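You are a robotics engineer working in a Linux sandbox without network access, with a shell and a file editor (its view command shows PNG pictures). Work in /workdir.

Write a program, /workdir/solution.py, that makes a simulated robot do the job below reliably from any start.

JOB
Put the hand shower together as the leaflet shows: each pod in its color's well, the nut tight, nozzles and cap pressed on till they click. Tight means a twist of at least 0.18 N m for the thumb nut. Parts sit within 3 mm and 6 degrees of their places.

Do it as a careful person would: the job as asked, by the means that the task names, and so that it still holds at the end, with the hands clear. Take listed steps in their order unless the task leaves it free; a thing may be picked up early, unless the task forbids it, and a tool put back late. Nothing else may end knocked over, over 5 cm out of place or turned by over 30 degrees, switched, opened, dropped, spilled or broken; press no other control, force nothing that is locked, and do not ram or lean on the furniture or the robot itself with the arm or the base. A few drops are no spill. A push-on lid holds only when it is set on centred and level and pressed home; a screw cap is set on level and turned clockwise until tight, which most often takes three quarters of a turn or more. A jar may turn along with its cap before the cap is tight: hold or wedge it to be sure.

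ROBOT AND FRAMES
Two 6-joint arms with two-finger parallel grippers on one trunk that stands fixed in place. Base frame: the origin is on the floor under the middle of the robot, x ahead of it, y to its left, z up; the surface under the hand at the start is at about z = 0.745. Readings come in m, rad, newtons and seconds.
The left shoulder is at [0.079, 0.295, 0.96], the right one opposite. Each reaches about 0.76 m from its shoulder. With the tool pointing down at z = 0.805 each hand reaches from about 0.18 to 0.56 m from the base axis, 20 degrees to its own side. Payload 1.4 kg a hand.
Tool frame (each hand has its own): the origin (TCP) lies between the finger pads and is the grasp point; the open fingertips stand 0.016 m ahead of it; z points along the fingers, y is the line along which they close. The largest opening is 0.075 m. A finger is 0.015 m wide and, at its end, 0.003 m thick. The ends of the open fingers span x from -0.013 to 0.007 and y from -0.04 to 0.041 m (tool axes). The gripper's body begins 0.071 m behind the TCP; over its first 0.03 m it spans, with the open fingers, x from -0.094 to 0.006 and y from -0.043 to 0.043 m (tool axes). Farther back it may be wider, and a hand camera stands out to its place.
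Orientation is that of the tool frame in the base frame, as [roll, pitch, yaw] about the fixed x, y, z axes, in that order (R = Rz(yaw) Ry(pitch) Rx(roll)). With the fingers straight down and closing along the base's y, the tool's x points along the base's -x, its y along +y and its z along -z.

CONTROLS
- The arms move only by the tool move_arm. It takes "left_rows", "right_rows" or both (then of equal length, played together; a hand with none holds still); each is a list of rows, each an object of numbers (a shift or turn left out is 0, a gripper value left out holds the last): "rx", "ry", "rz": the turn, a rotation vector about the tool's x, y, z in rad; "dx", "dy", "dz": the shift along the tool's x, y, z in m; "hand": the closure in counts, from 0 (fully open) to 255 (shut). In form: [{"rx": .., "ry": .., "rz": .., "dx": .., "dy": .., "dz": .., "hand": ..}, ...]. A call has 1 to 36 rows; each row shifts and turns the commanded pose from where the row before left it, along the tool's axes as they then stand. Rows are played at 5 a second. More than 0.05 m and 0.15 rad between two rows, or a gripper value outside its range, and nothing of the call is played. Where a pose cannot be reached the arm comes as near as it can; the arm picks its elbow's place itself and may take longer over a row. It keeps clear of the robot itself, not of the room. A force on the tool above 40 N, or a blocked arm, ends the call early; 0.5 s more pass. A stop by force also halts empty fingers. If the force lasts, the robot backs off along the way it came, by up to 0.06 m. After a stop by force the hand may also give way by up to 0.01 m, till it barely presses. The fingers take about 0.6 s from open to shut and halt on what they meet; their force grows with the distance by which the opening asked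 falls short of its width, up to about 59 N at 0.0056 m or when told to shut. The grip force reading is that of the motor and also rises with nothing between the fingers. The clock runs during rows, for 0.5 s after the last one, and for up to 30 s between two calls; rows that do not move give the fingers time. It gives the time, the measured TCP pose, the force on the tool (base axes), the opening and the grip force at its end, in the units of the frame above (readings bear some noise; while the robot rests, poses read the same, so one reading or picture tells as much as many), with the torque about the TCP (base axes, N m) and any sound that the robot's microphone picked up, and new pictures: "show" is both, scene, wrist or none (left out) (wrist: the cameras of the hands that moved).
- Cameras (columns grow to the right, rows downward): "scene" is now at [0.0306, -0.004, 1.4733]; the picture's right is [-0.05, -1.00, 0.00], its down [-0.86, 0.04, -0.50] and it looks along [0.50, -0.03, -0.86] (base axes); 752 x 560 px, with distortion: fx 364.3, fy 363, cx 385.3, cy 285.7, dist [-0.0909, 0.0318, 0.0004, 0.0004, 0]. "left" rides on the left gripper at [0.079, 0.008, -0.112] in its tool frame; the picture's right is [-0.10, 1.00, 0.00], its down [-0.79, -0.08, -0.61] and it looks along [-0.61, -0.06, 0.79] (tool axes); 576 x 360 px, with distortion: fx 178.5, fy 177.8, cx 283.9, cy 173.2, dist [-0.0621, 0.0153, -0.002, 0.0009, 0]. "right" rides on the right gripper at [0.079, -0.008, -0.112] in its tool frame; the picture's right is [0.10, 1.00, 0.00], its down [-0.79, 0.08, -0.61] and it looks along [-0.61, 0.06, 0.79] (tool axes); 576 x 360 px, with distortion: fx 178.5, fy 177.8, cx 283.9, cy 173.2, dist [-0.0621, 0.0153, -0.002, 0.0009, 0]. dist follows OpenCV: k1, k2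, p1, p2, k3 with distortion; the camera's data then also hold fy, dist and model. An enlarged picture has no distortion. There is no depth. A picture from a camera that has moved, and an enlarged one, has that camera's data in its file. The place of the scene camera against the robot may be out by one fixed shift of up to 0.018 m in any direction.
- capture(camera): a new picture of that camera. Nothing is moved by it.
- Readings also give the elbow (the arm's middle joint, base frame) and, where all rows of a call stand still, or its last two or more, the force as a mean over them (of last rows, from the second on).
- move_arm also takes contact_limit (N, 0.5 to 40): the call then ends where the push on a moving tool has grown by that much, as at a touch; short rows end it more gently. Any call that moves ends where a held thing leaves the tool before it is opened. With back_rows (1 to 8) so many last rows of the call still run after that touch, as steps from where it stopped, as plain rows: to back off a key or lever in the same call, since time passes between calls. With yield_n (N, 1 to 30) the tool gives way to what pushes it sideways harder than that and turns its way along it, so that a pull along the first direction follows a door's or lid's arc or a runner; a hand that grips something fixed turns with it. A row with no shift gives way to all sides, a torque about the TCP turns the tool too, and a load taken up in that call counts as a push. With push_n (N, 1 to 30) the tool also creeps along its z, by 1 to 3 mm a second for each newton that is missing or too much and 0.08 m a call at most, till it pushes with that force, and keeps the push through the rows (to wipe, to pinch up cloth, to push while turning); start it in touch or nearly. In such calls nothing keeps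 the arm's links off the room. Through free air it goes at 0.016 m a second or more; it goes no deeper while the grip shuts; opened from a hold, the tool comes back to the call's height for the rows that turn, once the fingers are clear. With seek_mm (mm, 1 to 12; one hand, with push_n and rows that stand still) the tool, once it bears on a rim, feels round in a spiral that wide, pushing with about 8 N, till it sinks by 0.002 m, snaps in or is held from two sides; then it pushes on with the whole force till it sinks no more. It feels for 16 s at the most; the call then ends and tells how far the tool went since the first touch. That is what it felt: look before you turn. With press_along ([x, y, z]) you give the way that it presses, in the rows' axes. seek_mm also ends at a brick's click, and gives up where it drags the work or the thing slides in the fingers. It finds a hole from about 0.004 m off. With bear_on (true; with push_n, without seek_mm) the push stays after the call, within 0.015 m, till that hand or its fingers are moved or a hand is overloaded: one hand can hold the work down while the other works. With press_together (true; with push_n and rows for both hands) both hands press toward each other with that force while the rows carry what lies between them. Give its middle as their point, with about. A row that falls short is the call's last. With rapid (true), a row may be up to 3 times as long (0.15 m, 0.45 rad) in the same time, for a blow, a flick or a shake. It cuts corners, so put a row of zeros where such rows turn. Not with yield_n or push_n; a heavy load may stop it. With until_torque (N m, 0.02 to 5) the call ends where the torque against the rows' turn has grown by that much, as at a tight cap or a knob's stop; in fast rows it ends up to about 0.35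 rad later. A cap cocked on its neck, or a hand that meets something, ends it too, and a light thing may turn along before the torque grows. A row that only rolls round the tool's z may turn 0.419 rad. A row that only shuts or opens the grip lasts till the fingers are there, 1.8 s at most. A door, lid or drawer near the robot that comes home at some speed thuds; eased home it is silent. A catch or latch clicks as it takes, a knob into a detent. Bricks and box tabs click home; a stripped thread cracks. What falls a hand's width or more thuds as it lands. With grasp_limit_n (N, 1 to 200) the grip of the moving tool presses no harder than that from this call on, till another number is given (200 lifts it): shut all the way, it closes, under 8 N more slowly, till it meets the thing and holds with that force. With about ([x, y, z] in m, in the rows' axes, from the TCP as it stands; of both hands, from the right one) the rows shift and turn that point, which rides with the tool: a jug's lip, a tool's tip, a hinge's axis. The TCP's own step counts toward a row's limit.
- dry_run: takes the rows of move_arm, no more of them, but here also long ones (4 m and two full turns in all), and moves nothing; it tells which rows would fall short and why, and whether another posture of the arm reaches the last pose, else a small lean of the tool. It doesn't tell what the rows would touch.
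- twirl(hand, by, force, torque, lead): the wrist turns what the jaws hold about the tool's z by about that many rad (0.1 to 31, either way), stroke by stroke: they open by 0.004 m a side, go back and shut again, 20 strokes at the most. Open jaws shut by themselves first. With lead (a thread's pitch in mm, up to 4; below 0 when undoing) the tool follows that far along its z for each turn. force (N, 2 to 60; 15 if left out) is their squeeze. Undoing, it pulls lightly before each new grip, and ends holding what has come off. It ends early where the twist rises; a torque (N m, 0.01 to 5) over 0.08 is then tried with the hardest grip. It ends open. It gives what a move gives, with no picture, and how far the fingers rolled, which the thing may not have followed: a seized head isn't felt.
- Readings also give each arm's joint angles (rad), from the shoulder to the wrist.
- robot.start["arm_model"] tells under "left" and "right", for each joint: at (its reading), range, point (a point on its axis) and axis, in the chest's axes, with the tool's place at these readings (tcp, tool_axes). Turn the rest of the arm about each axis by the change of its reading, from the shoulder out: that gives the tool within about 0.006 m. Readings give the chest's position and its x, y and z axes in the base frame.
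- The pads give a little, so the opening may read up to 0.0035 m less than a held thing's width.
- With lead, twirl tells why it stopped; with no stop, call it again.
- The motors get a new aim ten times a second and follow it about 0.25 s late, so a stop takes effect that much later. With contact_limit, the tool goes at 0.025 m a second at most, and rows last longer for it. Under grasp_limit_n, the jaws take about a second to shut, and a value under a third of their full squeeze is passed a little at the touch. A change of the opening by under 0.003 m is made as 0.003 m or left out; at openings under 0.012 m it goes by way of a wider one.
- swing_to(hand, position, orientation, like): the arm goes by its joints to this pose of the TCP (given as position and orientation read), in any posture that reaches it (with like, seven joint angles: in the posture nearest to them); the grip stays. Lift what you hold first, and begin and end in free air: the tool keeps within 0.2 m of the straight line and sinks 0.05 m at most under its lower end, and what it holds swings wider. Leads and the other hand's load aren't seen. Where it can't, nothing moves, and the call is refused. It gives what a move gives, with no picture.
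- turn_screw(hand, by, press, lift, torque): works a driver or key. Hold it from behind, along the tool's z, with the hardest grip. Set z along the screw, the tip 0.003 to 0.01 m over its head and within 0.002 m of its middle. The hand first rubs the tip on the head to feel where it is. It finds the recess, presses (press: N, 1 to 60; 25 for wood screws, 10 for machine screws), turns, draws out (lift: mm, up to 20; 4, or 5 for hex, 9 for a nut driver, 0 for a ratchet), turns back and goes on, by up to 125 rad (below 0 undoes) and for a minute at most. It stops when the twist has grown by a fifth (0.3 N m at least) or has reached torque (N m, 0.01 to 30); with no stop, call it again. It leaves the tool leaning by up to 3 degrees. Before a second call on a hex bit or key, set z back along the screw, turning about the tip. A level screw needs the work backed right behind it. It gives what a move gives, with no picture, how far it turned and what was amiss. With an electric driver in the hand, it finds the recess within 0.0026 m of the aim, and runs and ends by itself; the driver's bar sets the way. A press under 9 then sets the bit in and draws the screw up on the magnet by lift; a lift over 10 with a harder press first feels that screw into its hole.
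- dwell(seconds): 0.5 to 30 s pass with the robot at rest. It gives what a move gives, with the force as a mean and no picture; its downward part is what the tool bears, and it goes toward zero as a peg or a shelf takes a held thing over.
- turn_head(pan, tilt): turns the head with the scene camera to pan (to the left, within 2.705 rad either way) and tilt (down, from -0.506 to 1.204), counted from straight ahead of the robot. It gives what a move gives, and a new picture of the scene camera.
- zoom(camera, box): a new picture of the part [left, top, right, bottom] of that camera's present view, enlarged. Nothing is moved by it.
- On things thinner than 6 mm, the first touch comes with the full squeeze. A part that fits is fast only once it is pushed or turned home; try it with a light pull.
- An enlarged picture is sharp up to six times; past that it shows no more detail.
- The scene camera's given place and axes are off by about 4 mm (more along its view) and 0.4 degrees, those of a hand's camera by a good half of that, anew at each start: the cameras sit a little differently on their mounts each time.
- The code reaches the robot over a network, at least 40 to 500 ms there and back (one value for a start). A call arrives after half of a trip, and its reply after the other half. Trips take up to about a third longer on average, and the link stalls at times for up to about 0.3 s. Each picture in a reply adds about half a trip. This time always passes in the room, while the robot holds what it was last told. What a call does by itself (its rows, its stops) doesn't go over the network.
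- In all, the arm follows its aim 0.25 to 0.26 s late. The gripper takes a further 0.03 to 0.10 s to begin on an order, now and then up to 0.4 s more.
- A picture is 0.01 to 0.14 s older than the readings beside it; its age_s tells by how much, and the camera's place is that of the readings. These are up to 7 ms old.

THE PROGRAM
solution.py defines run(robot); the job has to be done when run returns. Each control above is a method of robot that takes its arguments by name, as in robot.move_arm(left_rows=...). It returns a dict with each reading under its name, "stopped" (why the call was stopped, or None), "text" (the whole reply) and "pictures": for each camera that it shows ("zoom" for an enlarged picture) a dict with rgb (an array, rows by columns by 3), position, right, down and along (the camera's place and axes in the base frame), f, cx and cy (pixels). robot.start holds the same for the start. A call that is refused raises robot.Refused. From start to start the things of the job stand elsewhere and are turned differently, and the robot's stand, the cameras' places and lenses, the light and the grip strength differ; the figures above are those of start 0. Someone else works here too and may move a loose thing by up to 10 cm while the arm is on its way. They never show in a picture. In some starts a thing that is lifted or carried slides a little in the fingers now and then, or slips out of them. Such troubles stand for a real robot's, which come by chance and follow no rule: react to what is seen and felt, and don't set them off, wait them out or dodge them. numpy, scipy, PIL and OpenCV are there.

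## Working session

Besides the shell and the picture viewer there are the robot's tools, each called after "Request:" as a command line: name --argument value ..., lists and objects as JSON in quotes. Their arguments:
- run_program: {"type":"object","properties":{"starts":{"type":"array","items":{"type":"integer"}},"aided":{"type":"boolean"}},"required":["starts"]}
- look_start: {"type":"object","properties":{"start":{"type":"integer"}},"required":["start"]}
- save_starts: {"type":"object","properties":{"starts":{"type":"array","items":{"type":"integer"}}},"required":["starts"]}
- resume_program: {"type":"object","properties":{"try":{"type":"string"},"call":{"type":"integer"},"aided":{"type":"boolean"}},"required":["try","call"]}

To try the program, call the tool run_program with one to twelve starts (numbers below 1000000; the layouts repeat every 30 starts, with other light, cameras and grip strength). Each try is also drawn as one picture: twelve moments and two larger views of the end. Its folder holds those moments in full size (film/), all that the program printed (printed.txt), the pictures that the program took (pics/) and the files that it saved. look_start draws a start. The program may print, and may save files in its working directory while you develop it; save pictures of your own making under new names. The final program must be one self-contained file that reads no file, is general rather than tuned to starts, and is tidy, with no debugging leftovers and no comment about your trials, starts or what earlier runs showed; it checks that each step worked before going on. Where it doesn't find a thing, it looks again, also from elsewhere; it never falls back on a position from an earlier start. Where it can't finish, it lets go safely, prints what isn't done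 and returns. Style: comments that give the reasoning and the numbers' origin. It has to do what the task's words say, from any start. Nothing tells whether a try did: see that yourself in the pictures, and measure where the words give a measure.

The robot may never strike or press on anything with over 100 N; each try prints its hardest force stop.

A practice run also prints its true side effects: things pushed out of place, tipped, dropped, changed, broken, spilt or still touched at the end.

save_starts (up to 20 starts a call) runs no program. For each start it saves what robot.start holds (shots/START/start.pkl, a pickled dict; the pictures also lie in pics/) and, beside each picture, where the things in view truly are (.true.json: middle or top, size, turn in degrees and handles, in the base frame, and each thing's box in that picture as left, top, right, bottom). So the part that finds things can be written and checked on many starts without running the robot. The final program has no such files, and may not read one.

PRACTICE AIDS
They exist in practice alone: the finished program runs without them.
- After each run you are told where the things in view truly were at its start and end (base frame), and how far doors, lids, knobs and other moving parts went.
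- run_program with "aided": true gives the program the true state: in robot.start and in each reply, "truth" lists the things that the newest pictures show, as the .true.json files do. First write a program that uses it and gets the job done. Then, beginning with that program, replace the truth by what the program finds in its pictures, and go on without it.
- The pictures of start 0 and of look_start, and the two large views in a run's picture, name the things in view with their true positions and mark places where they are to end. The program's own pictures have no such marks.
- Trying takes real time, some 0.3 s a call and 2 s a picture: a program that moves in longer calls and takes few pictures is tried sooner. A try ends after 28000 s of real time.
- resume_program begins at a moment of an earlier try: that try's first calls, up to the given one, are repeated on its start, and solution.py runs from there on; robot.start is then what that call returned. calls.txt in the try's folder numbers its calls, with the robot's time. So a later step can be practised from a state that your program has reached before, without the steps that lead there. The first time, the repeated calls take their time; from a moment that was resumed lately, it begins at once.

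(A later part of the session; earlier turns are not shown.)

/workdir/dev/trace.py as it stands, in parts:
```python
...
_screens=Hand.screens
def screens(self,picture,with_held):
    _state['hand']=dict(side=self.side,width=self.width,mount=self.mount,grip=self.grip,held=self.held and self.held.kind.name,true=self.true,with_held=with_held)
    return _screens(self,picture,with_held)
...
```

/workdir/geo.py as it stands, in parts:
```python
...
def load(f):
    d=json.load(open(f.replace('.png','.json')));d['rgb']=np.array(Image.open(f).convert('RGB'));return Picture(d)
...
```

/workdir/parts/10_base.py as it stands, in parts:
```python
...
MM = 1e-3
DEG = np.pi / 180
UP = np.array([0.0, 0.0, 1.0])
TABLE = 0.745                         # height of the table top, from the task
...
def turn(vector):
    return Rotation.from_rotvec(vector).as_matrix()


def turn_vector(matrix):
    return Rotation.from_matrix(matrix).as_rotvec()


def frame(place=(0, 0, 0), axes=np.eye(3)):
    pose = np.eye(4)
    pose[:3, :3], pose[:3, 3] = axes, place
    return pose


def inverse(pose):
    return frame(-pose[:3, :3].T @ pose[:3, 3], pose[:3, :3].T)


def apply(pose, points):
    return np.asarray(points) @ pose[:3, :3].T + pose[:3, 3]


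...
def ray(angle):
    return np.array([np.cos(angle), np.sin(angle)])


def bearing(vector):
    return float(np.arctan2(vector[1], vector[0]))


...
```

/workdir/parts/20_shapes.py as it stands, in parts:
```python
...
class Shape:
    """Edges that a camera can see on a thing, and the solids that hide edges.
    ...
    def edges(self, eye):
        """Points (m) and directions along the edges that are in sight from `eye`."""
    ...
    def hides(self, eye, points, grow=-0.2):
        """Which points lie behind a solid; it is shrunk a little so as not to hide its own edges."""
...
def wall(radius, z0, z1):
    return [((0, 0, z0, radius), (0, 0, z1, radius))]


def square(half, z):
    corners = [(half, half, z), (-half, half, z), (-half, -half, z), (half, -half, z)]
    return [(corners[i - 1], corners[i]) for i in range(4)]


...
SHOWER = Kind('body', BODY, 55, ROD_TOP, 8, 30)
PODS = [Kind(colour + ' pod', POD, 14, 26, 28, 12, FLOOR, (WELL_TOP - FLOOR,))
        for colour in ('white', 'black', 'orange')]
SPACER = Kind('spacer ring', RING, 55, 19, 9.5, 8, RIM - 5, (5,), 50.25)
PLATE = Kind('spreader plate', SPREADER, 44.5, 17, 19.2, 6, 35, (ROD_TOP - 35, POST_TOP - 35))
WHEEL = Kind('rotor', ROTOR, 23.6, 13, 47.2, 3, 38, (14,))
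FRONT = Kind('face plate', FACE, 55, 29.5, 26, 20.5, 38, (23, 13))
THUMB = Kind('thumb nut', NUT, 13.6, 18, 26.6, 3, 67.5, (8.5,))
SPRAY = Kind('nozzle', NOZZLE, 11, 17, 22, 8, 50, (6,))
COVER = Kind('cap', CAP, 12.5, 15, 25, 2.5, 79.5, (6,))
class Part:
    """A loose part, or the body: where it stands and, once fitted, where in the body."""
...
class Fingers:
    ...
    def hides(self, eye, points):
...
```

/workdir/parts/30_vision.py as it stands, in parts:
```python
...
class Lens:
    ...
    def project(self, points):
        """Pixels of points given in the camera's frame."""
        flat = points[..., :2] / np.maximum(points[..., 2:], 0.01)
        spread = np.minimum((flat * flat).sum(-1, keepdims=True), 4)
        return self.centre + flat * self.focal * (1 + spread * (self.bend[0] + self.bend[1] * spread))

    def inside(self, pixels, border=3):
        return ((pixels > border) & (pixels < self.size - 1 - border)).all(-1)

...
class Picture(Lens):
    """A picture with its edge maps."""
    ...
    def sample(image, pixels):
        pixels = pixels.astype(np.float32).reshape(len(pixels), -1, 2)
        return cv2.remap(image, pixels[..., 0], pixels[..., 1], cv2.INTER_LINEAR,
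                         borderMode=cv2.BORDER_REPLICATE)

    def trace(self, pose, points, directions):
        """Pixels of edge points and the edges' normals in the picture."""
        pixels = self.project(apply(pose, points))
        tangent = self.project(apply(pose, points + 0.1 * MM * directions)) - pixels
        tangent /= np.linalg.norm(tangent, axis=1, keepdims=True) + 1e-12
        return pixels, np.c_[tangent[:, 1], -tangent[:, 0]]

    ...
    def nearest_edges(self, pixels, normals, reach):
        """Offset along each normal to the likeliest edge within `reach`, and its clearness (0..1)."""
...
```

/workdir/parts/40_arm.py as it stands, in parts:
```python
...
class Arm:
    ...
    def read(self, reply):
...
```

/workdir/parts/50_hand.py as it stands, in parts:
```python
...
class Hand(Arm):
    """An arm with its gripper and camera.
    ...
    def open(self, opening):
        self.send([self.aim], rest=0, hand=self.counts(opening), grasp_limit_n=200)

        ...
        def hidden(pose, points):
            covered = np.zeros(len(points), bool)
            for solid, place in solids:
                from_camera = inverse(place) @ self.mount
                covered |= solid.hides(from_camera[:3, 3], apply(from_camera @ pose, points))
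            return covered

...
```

View /workdir/v/m0.png

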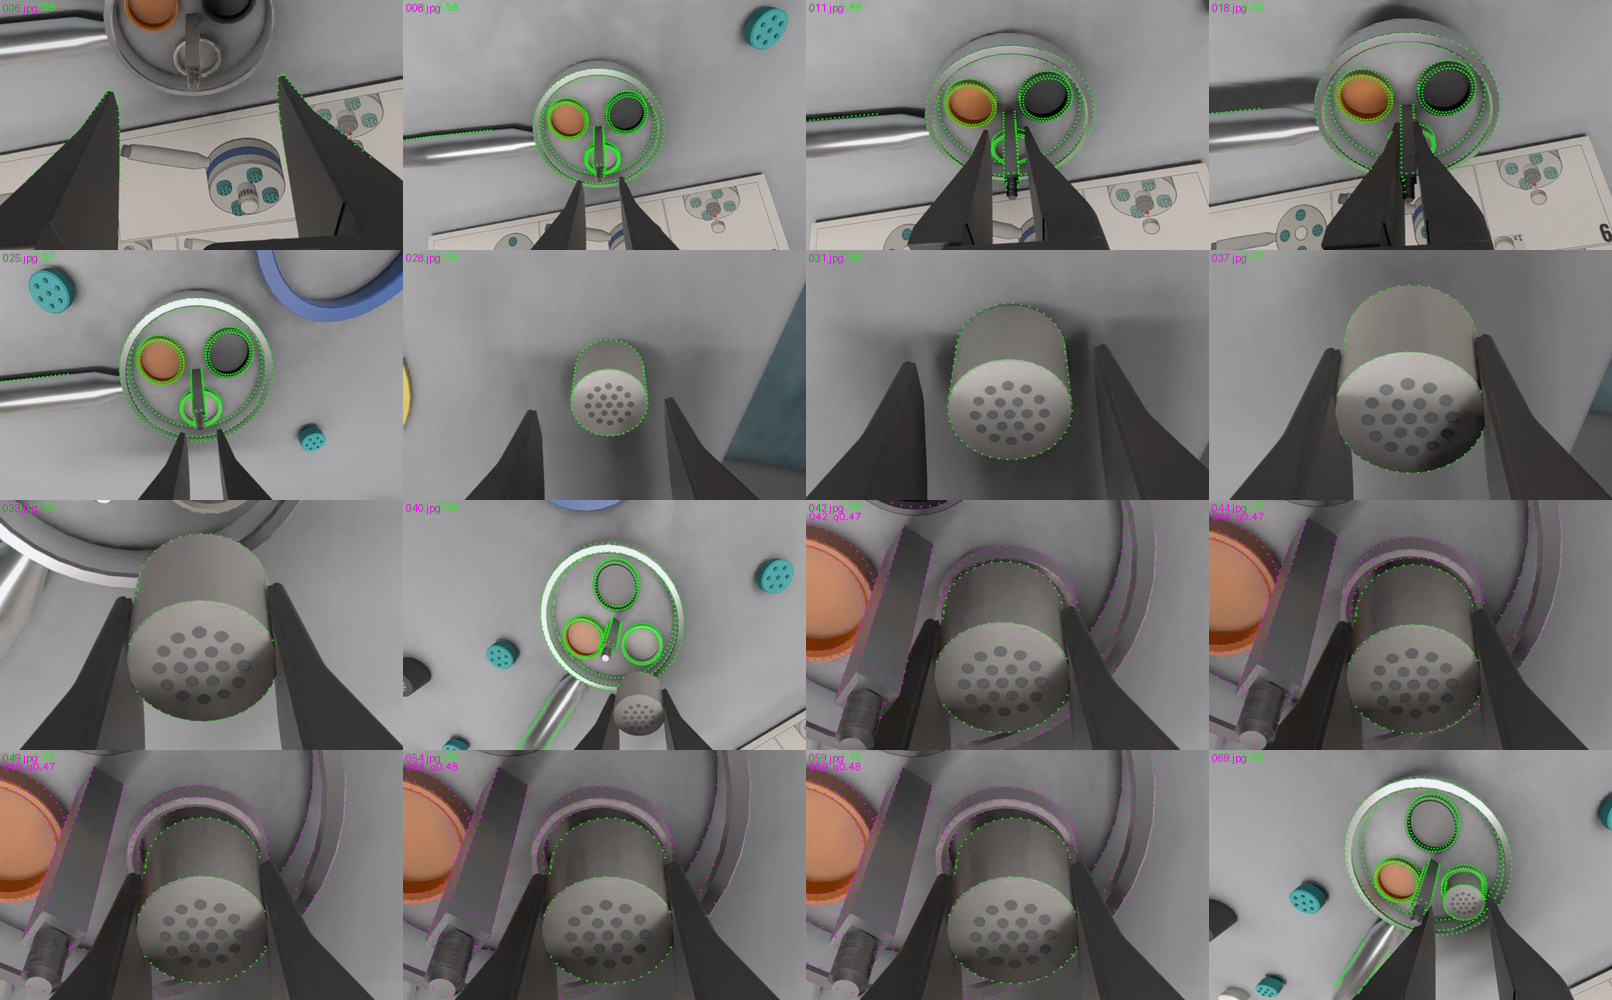

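```bash
cd /workdir && cat > dev/show.py <<'EOF'
import sys,pickle,numpy as np,cv2
# show.py out cols scale crop(x0,y0,x1,y1|-) pkl...
out,cols,sc,crop=sys.argv[1],int(sys.argv[2]),float(sys.argv[3]),sys.argv[4]
ims=[]
for f in sys.argv[5:]:
    im=pickle.load(open(f,'rb'))['rgb'] if f.endswith('pkl') else cv2.imread(f)[...,::-1]
    if crop!='-': x0,y0,x1,y1=map(int,crop.split(','));im=im[y0:y1,x0:x1]
    if not f.endswith('jpg'): im=np.clip(255*(im/255.)**0.7,0,255).astype(np.uint8)
    ims.append(cv2.resize(im,None,fx=sc,fy=sc,interpolation=cv2.INTER_CUBIC if sc>1 else cv2.INTER_AREA))
h=max(i.shape[0] for i in ims);w=max(i.shape[1] for i in ims);W=np.zeros((h*((len(ims)+cols-1)//cols),w*cols,3),np.uint8)
for k,i in enumerate(ims): W[h*(k//cols):,w*(k%cols):][:i.shape[0],:i.shape[1]]=i
cv2.imwrite(out,W[...,::-1])
EOF
./py dev/show.py v/a.png 2 2 100,20,480,340 runs/010_start35/fit/{011,040}.pkl; ls runs/010_start34/fit/*.jpg | xargs -n1 basename | tr '\n' ' '; grep -n "measure" runs/010_start34/log.txt | cut -c1-150
```

```text
006.jpg 008.jpg 011.jpg 017.jpg 024.jpg 028.jpg 030.jpg 033.jpg 037.jpg 044.jpg 048.jpg 051.jpg 053.jpg 056.jpg 063.jpg 066.jpg 069.jpg 076.jpg 078.jpg 079.jpg 081.jpg 083.jpg 085.jpg 089.jpg 091.jpg 098.jpg 101.jpg 104.jpg 108.jpg 110.jpg 111.jpg 113.jpg 118.jpg 120.jpg 122.jpg 127.jpg 134.jpg 138.jpg 10:  8    17     measure black pod q0.79 n158 dx [-4.0 -2.9 -0.0 -2.4  0.9  1.3] at [343.0 -25.9] 151.0 err [-2.4  0.9  1.3]
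13: 11    21     measure black pod q0.68 n158 dx [-0.6 -1.1 -0.0  0.2  0.1  0.1] at [342.4 -27.0] 151.0 err [-2.1  1.0  1.5]
24: 24    40     measure black pod q0.71 n158 dx [-0.6  0.6 -0.0  0.8 -0.2  0.2] at [362.6 131.0] 165.0 err [-1.4  0.8  1.7]
31: 30    55     measure orange pod q0.80 n158 dx [-2.1 -4.4 -0.0 -4.1 -0.7 -1.3] at [363.9  29.6] 61.0 err [-4.1 -0.7 -1.3]
34: 33    59     measure orange pod q0.66 n158 dx [ 0.8 -0.2 -0.0  0.1 -0.0 -0.0] at [364.7  29.3] 61.0 err [-4.0 -0.8 -1.4]
45: 44    76     measure orange pod q0.73 n159 dx [-1.1 -0.2  0.0  1.6 -0.1  0.0] at [ 468.1 -170.6] 30.1 err [-2.4 -0.8 -1.4]
49: 48    90    measure body q0.51 n1187 dx [-2.4 -2.3  0.3  1.9 -0.9  0.2] at [564.4 -16.2] -95.7 err [ 0.5 -0.0  1.9]
52: 51    95    measure body q0.49 n996 dx [ 0.8  2.2  0.4  0.0 -0.1 -0.1] at [565.2 -14.0] -95.3 err [ 0.6 -0.2  1.8]
54: 53    97    measure body q0.46 n1009 dx [-0.0  0.2 -0.1 -0.0 -0.0 -0.0] at [565.2 -13.8] -95.4 err [ 0.6 -0.2  1.8]
64: 63   114    measure body q0.49 n1258 dx [ 2.9  0.0  0.2 -0.7  0.2  0.3] at [372.0  -5.7] -104.0 err [-0.2  0.0  2.0]
68: 66   120    measure white pod q0.81 n157 dx [-2.3 -1.2 -0.0 -0.2  0.7 -0.3] at [444.7 173.8] 75.0 err [-0.4  0.7  1.7]
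71: 69   123    measure white pod q0.67 n158 dx [ 0.7  1.2 -0.0 -0.0  0.1 -0.1] at [445.4 175.0] 75.0 err [-0.4  0.8  1.7]
79: 79   136    measure body q0.51 n1310 dx [-3.0 -0.8 -0.2 -1.5 -0.7 -0.2] at [369.0  -6.5] -104.2 err [-1.9  0.1  1.5]
83: 81   140     measure body q0.43 n419 dx [ 0.4 -0.8  0.2 -0.1 -0.0 -0.5] at [369.3  -7.3] -104.0 err [-1.9  0.1  1.0]
86: 83   142     measure body q0.42 n448 dx [ 0.3  0.3  0.2 -0.5  0.1 -0.1] at [369.6  -7.0] -103.8 err [-2.4  0.2  0.9]
89: 85   144     measure body q0.42 n425 dx [ 1.6  1.3  0.3 -0.1  0.0 -0.0] at [371.2  -5.7] -103.5 err [-2.5  0.2  0.9]
92: 89   148     measure body q0.44 n421 dx [-0.4 -0.2 -0.1 -0.2  0.0  0.0] at [370.8  -5.9] -103.6 err [-2.7  0.2  0.9]
95: 91   151     measure body q0.44 n389 dx [-0.0  0.5  0.0 -0.2  0.0 -0.0] at [370.8  -5.5] -103.6 err [-2.9  0.2  0.9]
101: 98   161   measure body q0.49 n1316 dx [-1.1 -1.2 -0.7  0.3  0.1 -0.0] at [369.7  -6.7] -104.2 err [-2.5  0.3  0.9]
105:101   167    measure black pod q0.74 n158 dx [ 0.4  0.7 -0.0  1.4  0.5  0.6] at [363.0 131.7] 165.0 err [-1.2  0.8  1.5]
108:104   170    measure black pod q0.64 n158 dx [ 0.1 -0.9  0.0  0.8  0.1 -0.0] at [363.2 130.8] 165.0 err [-0.4  0.9  1.4]
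116:111   178    measure body q0.52 n891 dx [-0.8  4.0 -0.2  0.8 -0.1 -0.4] at [368.9  -2.7] -104.5 err [0.4 0.8 1.0]
120:113   182     measure body q0.39 n384 dx [ 2.7 -0.3  0.2 -0.7 -0.0 -0.2] at [371.5  -3.0] -104.3 err [-0.3  0.7  0.9]
123:118   188     measure body q0.38 n369 dx [ 0.2  0.4  0.4  0.6 -0.2  0.0] at [371.8  -2.6] -103.9 err [0.3 0.6 0.9]
126:120   191     measure body q0.42 n451 dx [-0.4 -0.4  0.2  0.2 -0.1  0.1] at [371.4  -3.0] -103.7 err [0.5 0.5 0.9]
129:122   193     measure body q0.44 n409 dx [-0.7 -1.0  0.0  0.2 -0.1  0.0] at [370.7  -4.0] -103.6 err [0.7 0.4 1.0]
132:127   199     measure body q0.45 n385 dx [ 0.0 -0.1 -0.1 -0.0 -0.1  0.0] at [370.7  -4.1] -103.8 err [0.7 0.4 1.0]
138:134   209   measure body q0.46 n998 dx [ 0.4  0.3 -0.3 -1.3 -0.0  0.1] at [371.1  -3.9] -104.1 err [-0.6  0.3  1.1]
143:138   223    measure orange pod q0.12 n158 dx [-1.1 -7.2  0.0  0.0 -0.0  0.0] at [ 468.1 -170.6] 30.1 err [-2.4 -0.8 -1.4]
```

View /workdir/v/a.png

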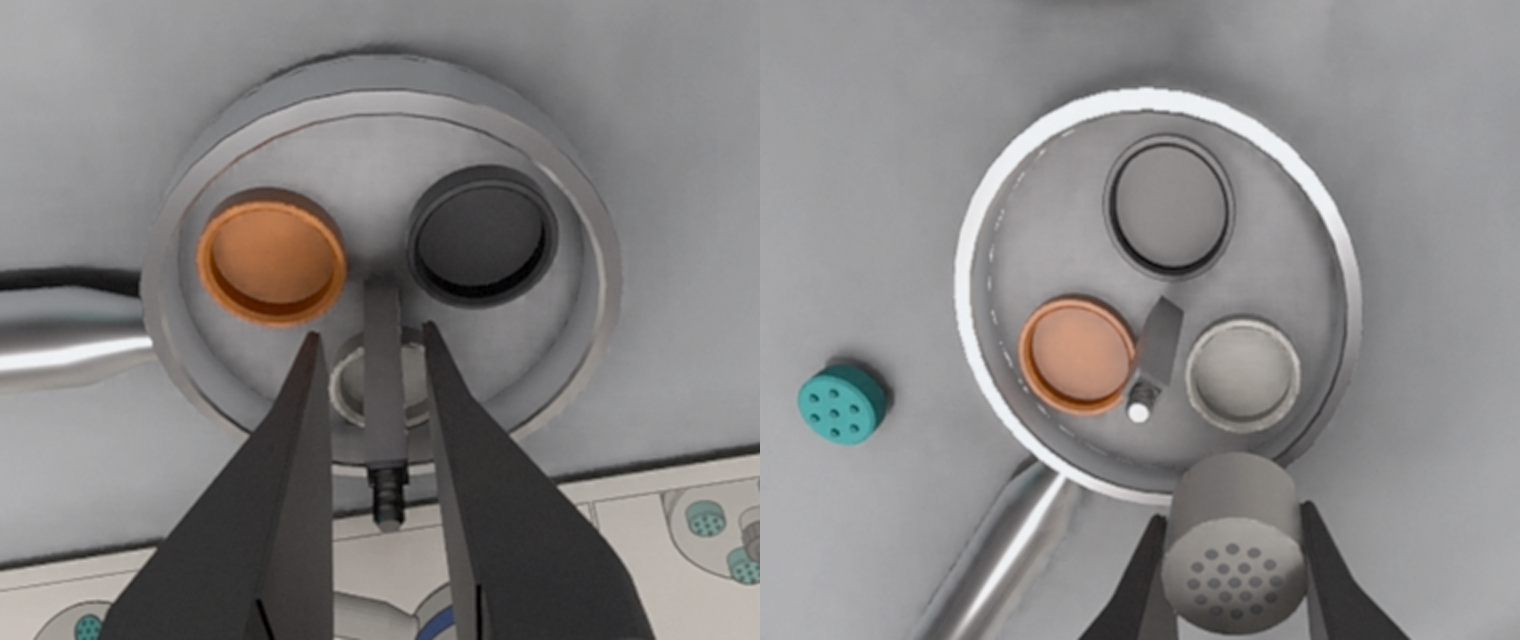

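```bash
cd /workdir && cat > dev/geo2.py <<'EOF'
import sys,pickle,glob
import numpy as np,cv2
src=''.join(open('/workdir/'+f).read() for f in sorted(glob.glob('parts/[1-5]*.py',root_dir='/workdir')));exec(src)
from scipy.optimize import least_squares
np.set_printoptions(precision=2,suppress=True,linewidth=200)
KINDS={k.name:k for k in (SHOWER,*PODS,SPACER,PLATE,WHEEL,FRONT,THUMB,SPRAY,COVER)}
class View:
    def __init__(s,f,i=-1):
        d=pickle.load(open(f,'rb'));s.name=f;s.d=d;r=d['rec'][i];s.T=r['T'].copy();s.r=r
        s.pic=Picture(dict(rgb=d['rgb'],right=[1,0,0],down=[0,1,0],along=[0,0,1],position=[0,0,0],f=d['f'][0],cx=d['c'][0],cy=d['c'][1]))
        h=Hand.__new__(Hand);H=r['hand'];h.width,h.mount,h.grip=H['width'],H['mount'],H['grip'];h.held=Part(KINDS[H['held']],(0,0)) if H['held'] else None
        s.hand=h;s.H=H;s.hidden,s.blind=h.screens(s.pic,H['with_held'])
def alledges(sh,eye):
    t=sh.tubes;sh.tubes=t[:0];P,D=sh.edges(eye);sh.tubes=t;return P,D
def geofit(views,build,par,free,Ls=(6,4,3,2,2),prior=0.02,rot=1):
    par=dict(par)
    for L in Ls:
        obs=[];sh=build(**par)
        for v in views:
            eye=inverse(v.T)[:3,3];P,D=alledges(sh,eye);ok=~sh.hides(eye,P)&~v.hidden(v.T,P)
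            uv,n=v.pic.trace(v.T,P,D);o,c=v.pic.nearest_edges(uv,n,L);m=uv+o[:,None]*n
            ok&=v.pic.inside(uv)&(v.pic.sample(v.blind,m)[:,0]<.5)
            dP=[]
            for k in free:
                p=dict(par);p[k]+=1e-5;Q=alledges(build(**p),eye)[0]
                if Q.shape!=P.shape: p[k]-=2e-5;Q=2*P-alledges(build(**p),eye)[0]
                dP.append((Q-P)[ok]/1e-5)
            obs.append((P[ok],np.array(dP),n[ok],m[ok],np.sqrt(c[ok])))
        nf=len(free)
        def poses(x): return [v.T@frame(y[:3]*MM,turn(y[3:]*0.01*[rot,rot,1])) for v,y in zip(views,x[nf:].reshape(-1,6))]
        def f(x):
            r=[prior*x]
            for v,T,(P,dP,n,m,w) in zip(views,poses(x),obs):
                r.append(((v.pic.project(apply(T,P+np.tensordot(x[:nf],dP,1)))-m)*n).sum(1)*w)
            return np.concatenate(r)
        r=least_squares(f,np.zeros(nf+6*len(views)),loss='cauchy',f_scale=L/5,max_nfev=12)
        for v,T in zip(views,poses(r.x)): v.T=T
        for k,d in zip(free,r.x): par[k]+=d
        print({k:round(float(par[k]),2) for k in free},'med',np.median(np.abs(r.fun)).round(3))
    return par
def draw(v,sh,sc=1.5,step=2):
    im=cv2.resize(np.clip(255*(v.pic.rgb/255.)**0.7,0,255).astype(np.uint8),None,fx=sc,fy=sc,interpolation=cv2.INTER_CUBIC)
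    P,_=sh.edges(inverse(v.T)[:3,3]);P=P[~v.hidden(v.T,P)]
    for u in (v.pic.project(apply(v.T,P[::step]))+.5)*sc-.5: cv2.circle(im,tuple(int(round(a*16)) for a in u),10,(0,255,0),-1,cv2.LINE_AA,4)
    return im
def tile(ims,cols,out):
    h=max(i.shape[0] for i in ims);w=max(i.shape[1] for i in ims);W=np.zeros((h*((len(ims)+cols-1)//cols),w*cols,3),np.uint8)
    for k,i in enumerate(ims): W[h*(k//cols):,w*(k%cols):][:i.shape[0],:i.shape[1]]=i
    cv2.imwrite(out,W[...,::-1])
EOF
cat > dev/g_body.py <<'EOF'
from geo2 import *
V=[View(f'runs/010_start35/fit/{n}.pkl') for n in '008 011 025 040 042 044 054'.split()]+[View(f'runs/010_start34/fit/{n}.pkl') for n in '048 051 063 079 081 083 089'.split()]
def build(R,Rt,Ri,H,fl,d,wi,wo,wt,wf,ph,pt,rr,rt,rtr,hr,hz):
    W=[d*ray(a*DEG) for a in (90,210,330)]
    return Shape(tubes=[(0,0,Ri,Rt,0,H),(0,0,0,R,0,fl),(0,0,0,ph+.2,0,pt),(0,0,0,rr,0,rt)]+[(x,y,wi,wo,fl,wt) for x,y in W],
      circles=[(0,0,Rt,H),(0,0,Ri,H),(0,0,Ri,fl),(0,0,R,0),(0,0,rtr,rt)]+[(x,y,r,z) for x,y in W for r,z in ((wo,wt),(wi,wt),(wo,fl),(wi,wf))],
      rods=wall(rr,pt,75)+[((95,0,hz,hr),(185,0,hz,hr))],lines=square(ph,pt)+[((x,y,fl),(x,y,pt)) for x in(-ph,ph) for y in(-ph,ph)])
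par=dict(R=55,Rt=54.5,Ri=49.5,H=22,fl=6,d=28,wi=14.6,wo=16.6,wt=12,wf=6.3,ph=4,pt=64,rr=3,rt=76,rtr=2.2,hr=12,hz=12)
for v in V: v.T=v.T@frame([0,0,2*MM])
par=geofit(V,build,par,[k for k in par if k not in('R','fl')],Ls=(8,6,4,3,2,2))
for v in V:
    T=v.H['true']@v.H['mount']@v.T;print(v.name,(T[:3,3]-[0,0,TABLE])*1e3,turn_vector(T[:3,:3]@turn(-UP*bearing(T[:2,0])))/DEG)
tile([draw(V[i],build(**par),1.4) for i in (1,3,5,12)],2,'v/a.png')
EOF
PYTHONPATH=dev:$PYTHONPATH ./py dev/g_body.py
```

```text
{'Rt': 55.97, 'Ri': 51.14, 'H': 22.34, 'd': 28.76, 'wi': 15.25, 'wo': 17.01, 'wt': 12.53, 'wf': 6.66, 'ph': 4.06, 'pt': 65.61, 'rr': 2.99, 'rt': 77.27, 'rtr': 2.37, 'hr': 11.66, 'hz': 12.05} med 0.837
{'Rt': 50.69, 'Ri': 46.36, 'H': 20.58, 'd': 26.06, 'wi': 13.81, 'wo': 15.45, 'wt': 11.84, 'wf': 6.44, 'ph': 3.68, 'pt': 59.9, 'rr': 2.72, 'rt': 70.22, 'rtr': 2.08, 'hr': 10.05, 'hz': 10.7} med 0.701
{'Rt': 50.79, 'Ri': 46.37, 'H': 20.32, 'd': 26.08, 'wi': 13.74, 'wo': 15.51, 'wt': 11.72, 'wf': 6.34, 'ph': 3.69, 'pt': 59.81, 'rr': 2.72, 'rt': 70.12, 'rtr': 2.05, 'hr': 9.94, 'hz': 10.14} med 0.612
{'Rt': 50.73, 'Ri': 46.28, 'H': 20.1, 'd': 26.01, 'wi': 13.65, 'wo': 15.54, 'wt': 11.63, 'wf': 6.24, 'ph': 3.68, 'pt': 59.48, 'rr': 2.72, 'rt': 69.95, 'rtr': 2.0, 'hr': 9.87, 'hz': 9.88} med 0.531
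{'Rt': 50.66, 'Ri': 46.12, 'H': 19.88, 'd': 25.92, 'wi': 13.46, 'wo': 15.64, 'wt': 11.76, 'wf': 6.28, 'ph': 3.68, 'pt': 59.07, 'rr': 2.71, 'rt': 69.65, 'rtr': 2.01, 'hr': 9.83, 'hz': 9.78} med 0.387
{'Rt': 50.62, 'Ri': 46.05, 'H': 19.81, 'd': 25.84, 'wi': 13.37, 'wo': 15.68, 'wt': 11.81, 'wf': 6.22, 'ph': 3.69, 'pt': 58.77, 'rr': 2.72, 'rt': 69.23, 'rtr': 2.01, 'hr': 9.79, 'hz': 9.65} med 0.339
runs/010_start35/fit/008.pkl [467.45  18.41  18.51] [-0.13  1.32 -0.  ]
runs/010_start35/fit/011.pkl [468.75  19.86  14.97] [ 0.01  0.75 -0.  ]
runs/010_start35/fit/025.pkl [363.47  35.74  20.4 ] [-0.07  0.76  0.  ]
runs/010_start35/fit/040.pkl [366.23  44.    21.71] [0.01 0.7  0.  ]
runs/010_start35/fit/042.pkl [368.54  44.29  13.88] [ 0.86 -0.   -0.  ]
runs/010_start35/fit/044.pkl [369.31  44.36  14.21] [ 0.35 -0.05 -0.  ]
runs/010_start35/fit/054.pkl [368.4   43.95  14.63] [0.36 0.22 0.  ]
runs/010_start34/fit/048.pkl [549.73 -13.1   12.72] [0.34 0.55 0.  ]
runs/010_start34/fit/051.pkl [554.31 -12.13  10.54] [ 0.05 -0.22 -0.  ]
runs/010_start34/fit/063.pkl [360.91  -2.72  16.65] [-0.42 -0.36  0.  ]
runs/010_start34/fit/079.pkl [364.63  -8.17  23.94] [0.42 1.02 0.  ]
runs/010_start34/fit/081.pkl [366.51  -9.38  14.28] [ 0.21 -0.41 -0.  ]
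runs/010_start34/fit/083.pkl [366.53  -9.75  15.5 ] [-0.22 -0.2   0.  ]
runs/010_start34/fit/089.pkl [367.7   -8.48  14.65] [-0.48  0.15 -0.  ]
```

View /workdir/v/a.png

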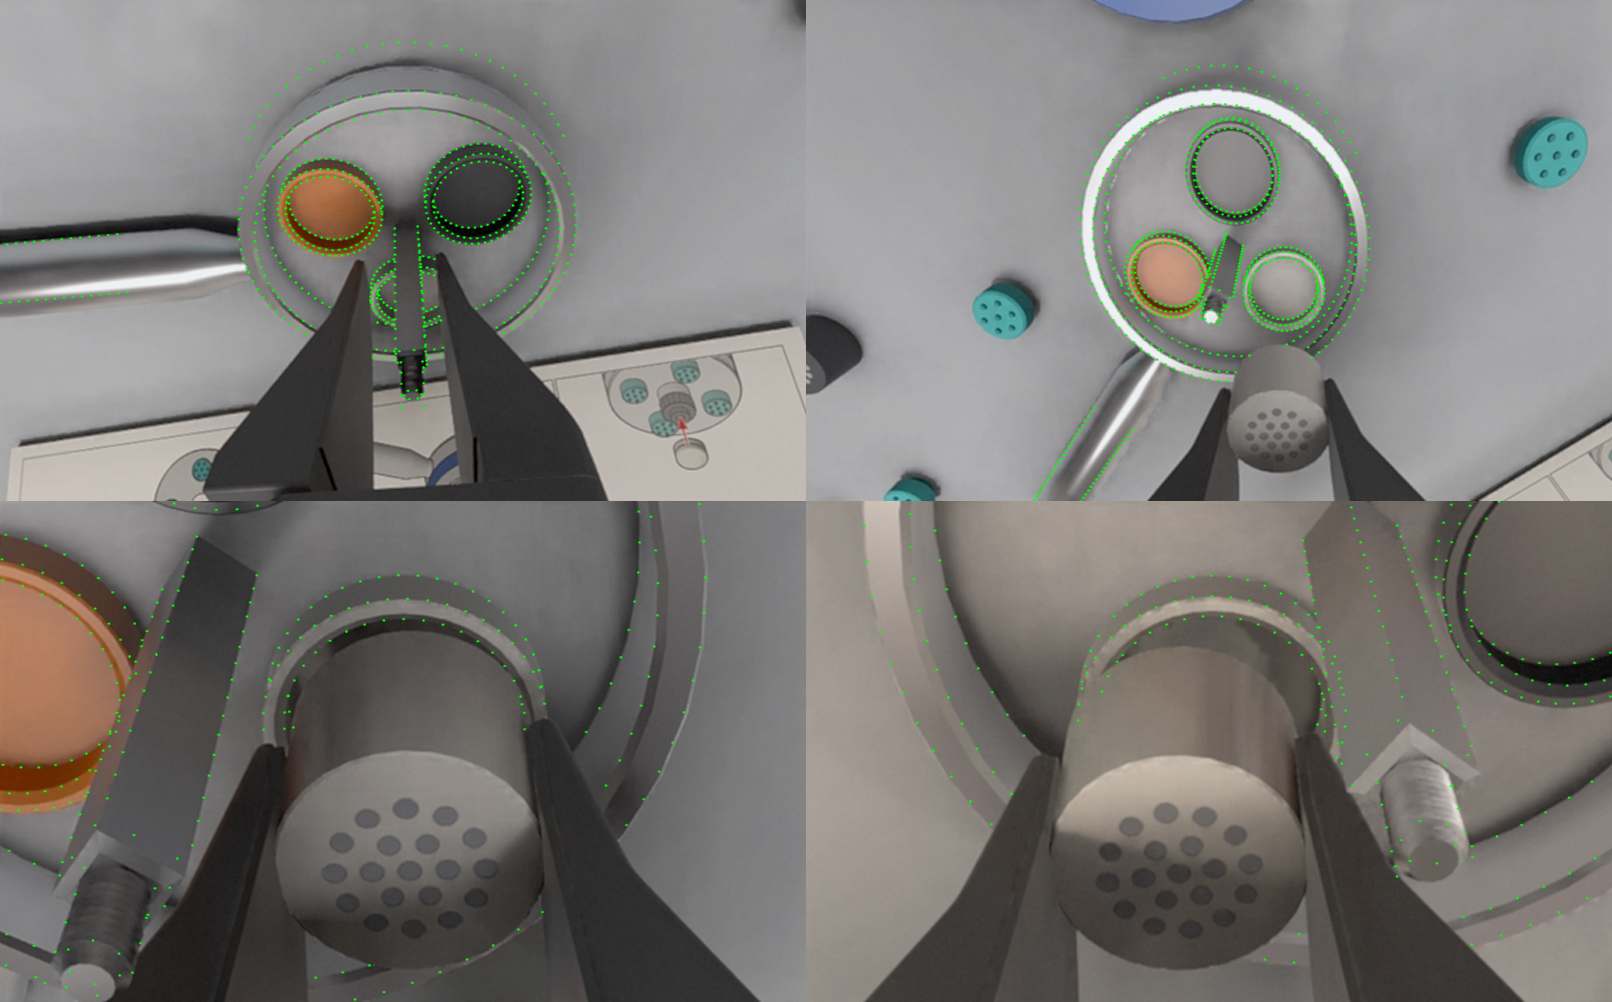

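```bash
cd /workdir && cat > dev/g_body.py <<'EOF'
from geo2 import *
V=[View(f'runs/010_start35/fit/{n}.pkl') for n in '008 011 025 040 042 044 054'.split()]+[View(f'runs/010_start34/fit/{n}.pkl') for n in '048 051 063 079 081 083 089'.split()]
def build(R,Rb,zb,Ri,Rc,H,Hc,fl,d,wi,wc,wcz,wo,wt,wf,ph,pt,rr,rt,rtr,hr,hz):
    W=[d*ray(a*DEG) for a in (90,210,330)]
    return Shape(tubes=[(0,0,Ri,R,0,Hc),(0,0,Rc,R,0,H),(0,0,0,R,0,fl),(0,0,0,ph+.2,0,pt),(0,0,0,rr,0,rt-1)]+[(x,y,wi,wo,fl,wcz) for x,y in W]+[(x,y,wc,wo,fl,wt) for x,y in W],
      circles=[(0,0,R,H),(0,0,Rc,H),(0,0,Ri,Hc),(0,0,Ri,fl),(0,0,Rb,zb),(0,0,rtr,rt)]+[(x,y,r,z) for x,y in W for r,z in ((wo,wt),(wc,wt),(wi,wcz),(wo,fl),(wi,wf))],
      rods=wall(rr,pt,73)+[((95,0,hz,hr),(185,0,hz,hr))],lines=square(ph,pt)+[((x,y,fl),(x,y,pt)) for x in(-ph,ph) for y in(-ph,ph)])
par=dict(R=55,Rb=55,zb=2,Ri=50,Rc=51,H=21.5,Hc=20,fl=6,d=28,wi=14.5,wc=15.5,wcz=11,wo=17,wt=12.2,wf=6.2,ph=4,pt=63.3,rr=3,rt=75,rtr=2.2,hr=11,hz=11)
for v in V: v.T=v.T@frame([0,0,3*MM])
p0=geofit(V,build,par,[],Ls=(8,5,3)) if 0 else None
par=geofit(V,build,par,['hr'],Ls=(8,5,3))
par=geofit(V,build,par,[k for k in par if k not in('R','Rb','fl')],Ls=(3,2,2,1.5))
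for v in V:
    T=v.H['true']@v.H['mount']@v.T;print(v.name,(T[:3,3]-[0,0,TABLE])*1e3,turn_vector(T[:3,:3]@turn(-UP*bearing(T[:2,0])))/DEG)
tile([draw(V[i],build(**par),2.8)[y:y+600,x:x+800] for i,x,y in ((1,400,100),(3,400,120),(5,700,50),(12,0,50))],2,'v/a.png')
EOF
PYTHONPATH=dev:$PYTHONPATH ./py dev/g_body.py
```

```text
{'hr': 10.92} med 0.87
{'hr': 10.73} med 0.638
{'hr': 11.15} med 0.495
{'zb': 3.43, 'Ri': 50.28, 'Rc': 51.19, 'H': 22.03, 'Hc': 20.77, 'd': 28.16, 'wi': 14.52, 'wc': 15.61, 'wcz': 11.51, 'wo': 17.17, 'wt': 12.76, 'wf': 6.13, 'ph': 4.04, 'pt': 64.02, 'rr': 3.02, 'rt': 76.07, 'rtr': 2.02, 'hr': 11.12, 'hz': 10.33} med 0.385
{'zb': 3.44, 'Ri': 50.28, 'Rc': 51.24, 'H': 22.01, 'Hc': 20.81, 'd': 28.17, 'wi': 14.46, 'wc': 15.64, 'wcz': 11.62, 'wo': 17.22, 'wt': 12.74, 'wf': 6.21, 'ph': 4.05, 'pt': 64.0, 'rr': 3.03, 'rt': 76.05, 'rtr': 2.01, 'hr': 11.29, 'hz': 10.33} med 0.304
{'zb': 3.38, 'Ri': 50.26, 'Rc': 51.24, 'H': 21.98, 'Hc': 20.84, 'd': 28.16, 'wi': 14.45, 'wc': 15.64, 'wcz': 11.6, 'wo': 17.24, 'wt': 12.71, 'wf': 6.18, 'ph': 4.05, 'pt': 63.98, 'rr': 3.02, 'rt': 75.99, 'rtr': 1.99, 'hr': 11.39, 'hz': 10.33} med 0.3
{'zb': 3.37, 'Ri': 50.19, 'Rc': 51.22, 'H': 21.93, 'Hc': 20.84, 'd': 28.16, 'wi': 14.45, 'wc': 15.63, 'wcz': 11.57, 'wo': 17.24, 'wt': 12.63, 'wf': 6.15, 'ph': 4.05, 'pt': 63.94, 'rr': 3.02, 'rt': 75.98, 'rtr': 1.99, 'hr': 11.48, 'hz': 10.27} med 0.24
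runs/010_start35/fit/008.pkl [476.44  15.81   1.91] [-0.62  0.09  0.  ]
runs/010_start35/fit/011.pkl [477.17  17.97   3.65] [-0.12  0.01  0.  ]
runs/010_start35/fit/025.pkl [371.67  36.24   3.83] [ 0.03 -0.21 -0.  ]
runs/010_start35/fit/040.pkl [369.19  37.93   1.31] [-0.09  0.26 -0.  ]
runs/010_start35/fit/042.pkl [371.03  38.72   1.83] [ 1.    0.07 -0.  ]
runs/010_start35/fit/044.pkl [371.52  38.98   2.41] [0.95 0.23 0.  ]
runs/010_start35/fit/054.pkl [370.43  38.78   2.55] [1.33 0.56 0.  ]
runs/010_start34/fit/048.pkl [564.39 -15.79  -0.38] [0.3  0.41 0.  ]
runs/010_start34/fit/051.pkl [566.24 -14.07   2.67] [ 0.03 -0.27 -0.  ]
runs/010_start34/fit/063.pkl [371.87  -6.17   3.18] [-0.38 -0.23  0.  ]
runs/010_start34/fit/079.pkl [369.25  -4.93   3.18] [0.3  0.67 0.  ]
runs/010_start34/fit/081.pkl [370.53  -6.43   1.78] [-0.13  0.07 -0.  ]
runs/010_start34/fit/083.pkl [370.52  -6.51   2.71] [-0.6   0.27 -0.  ]
runs/010_start34/fit/089.pkl [371.76  -5.4    2.23] [-0.79  0.57 -0.  ]
```

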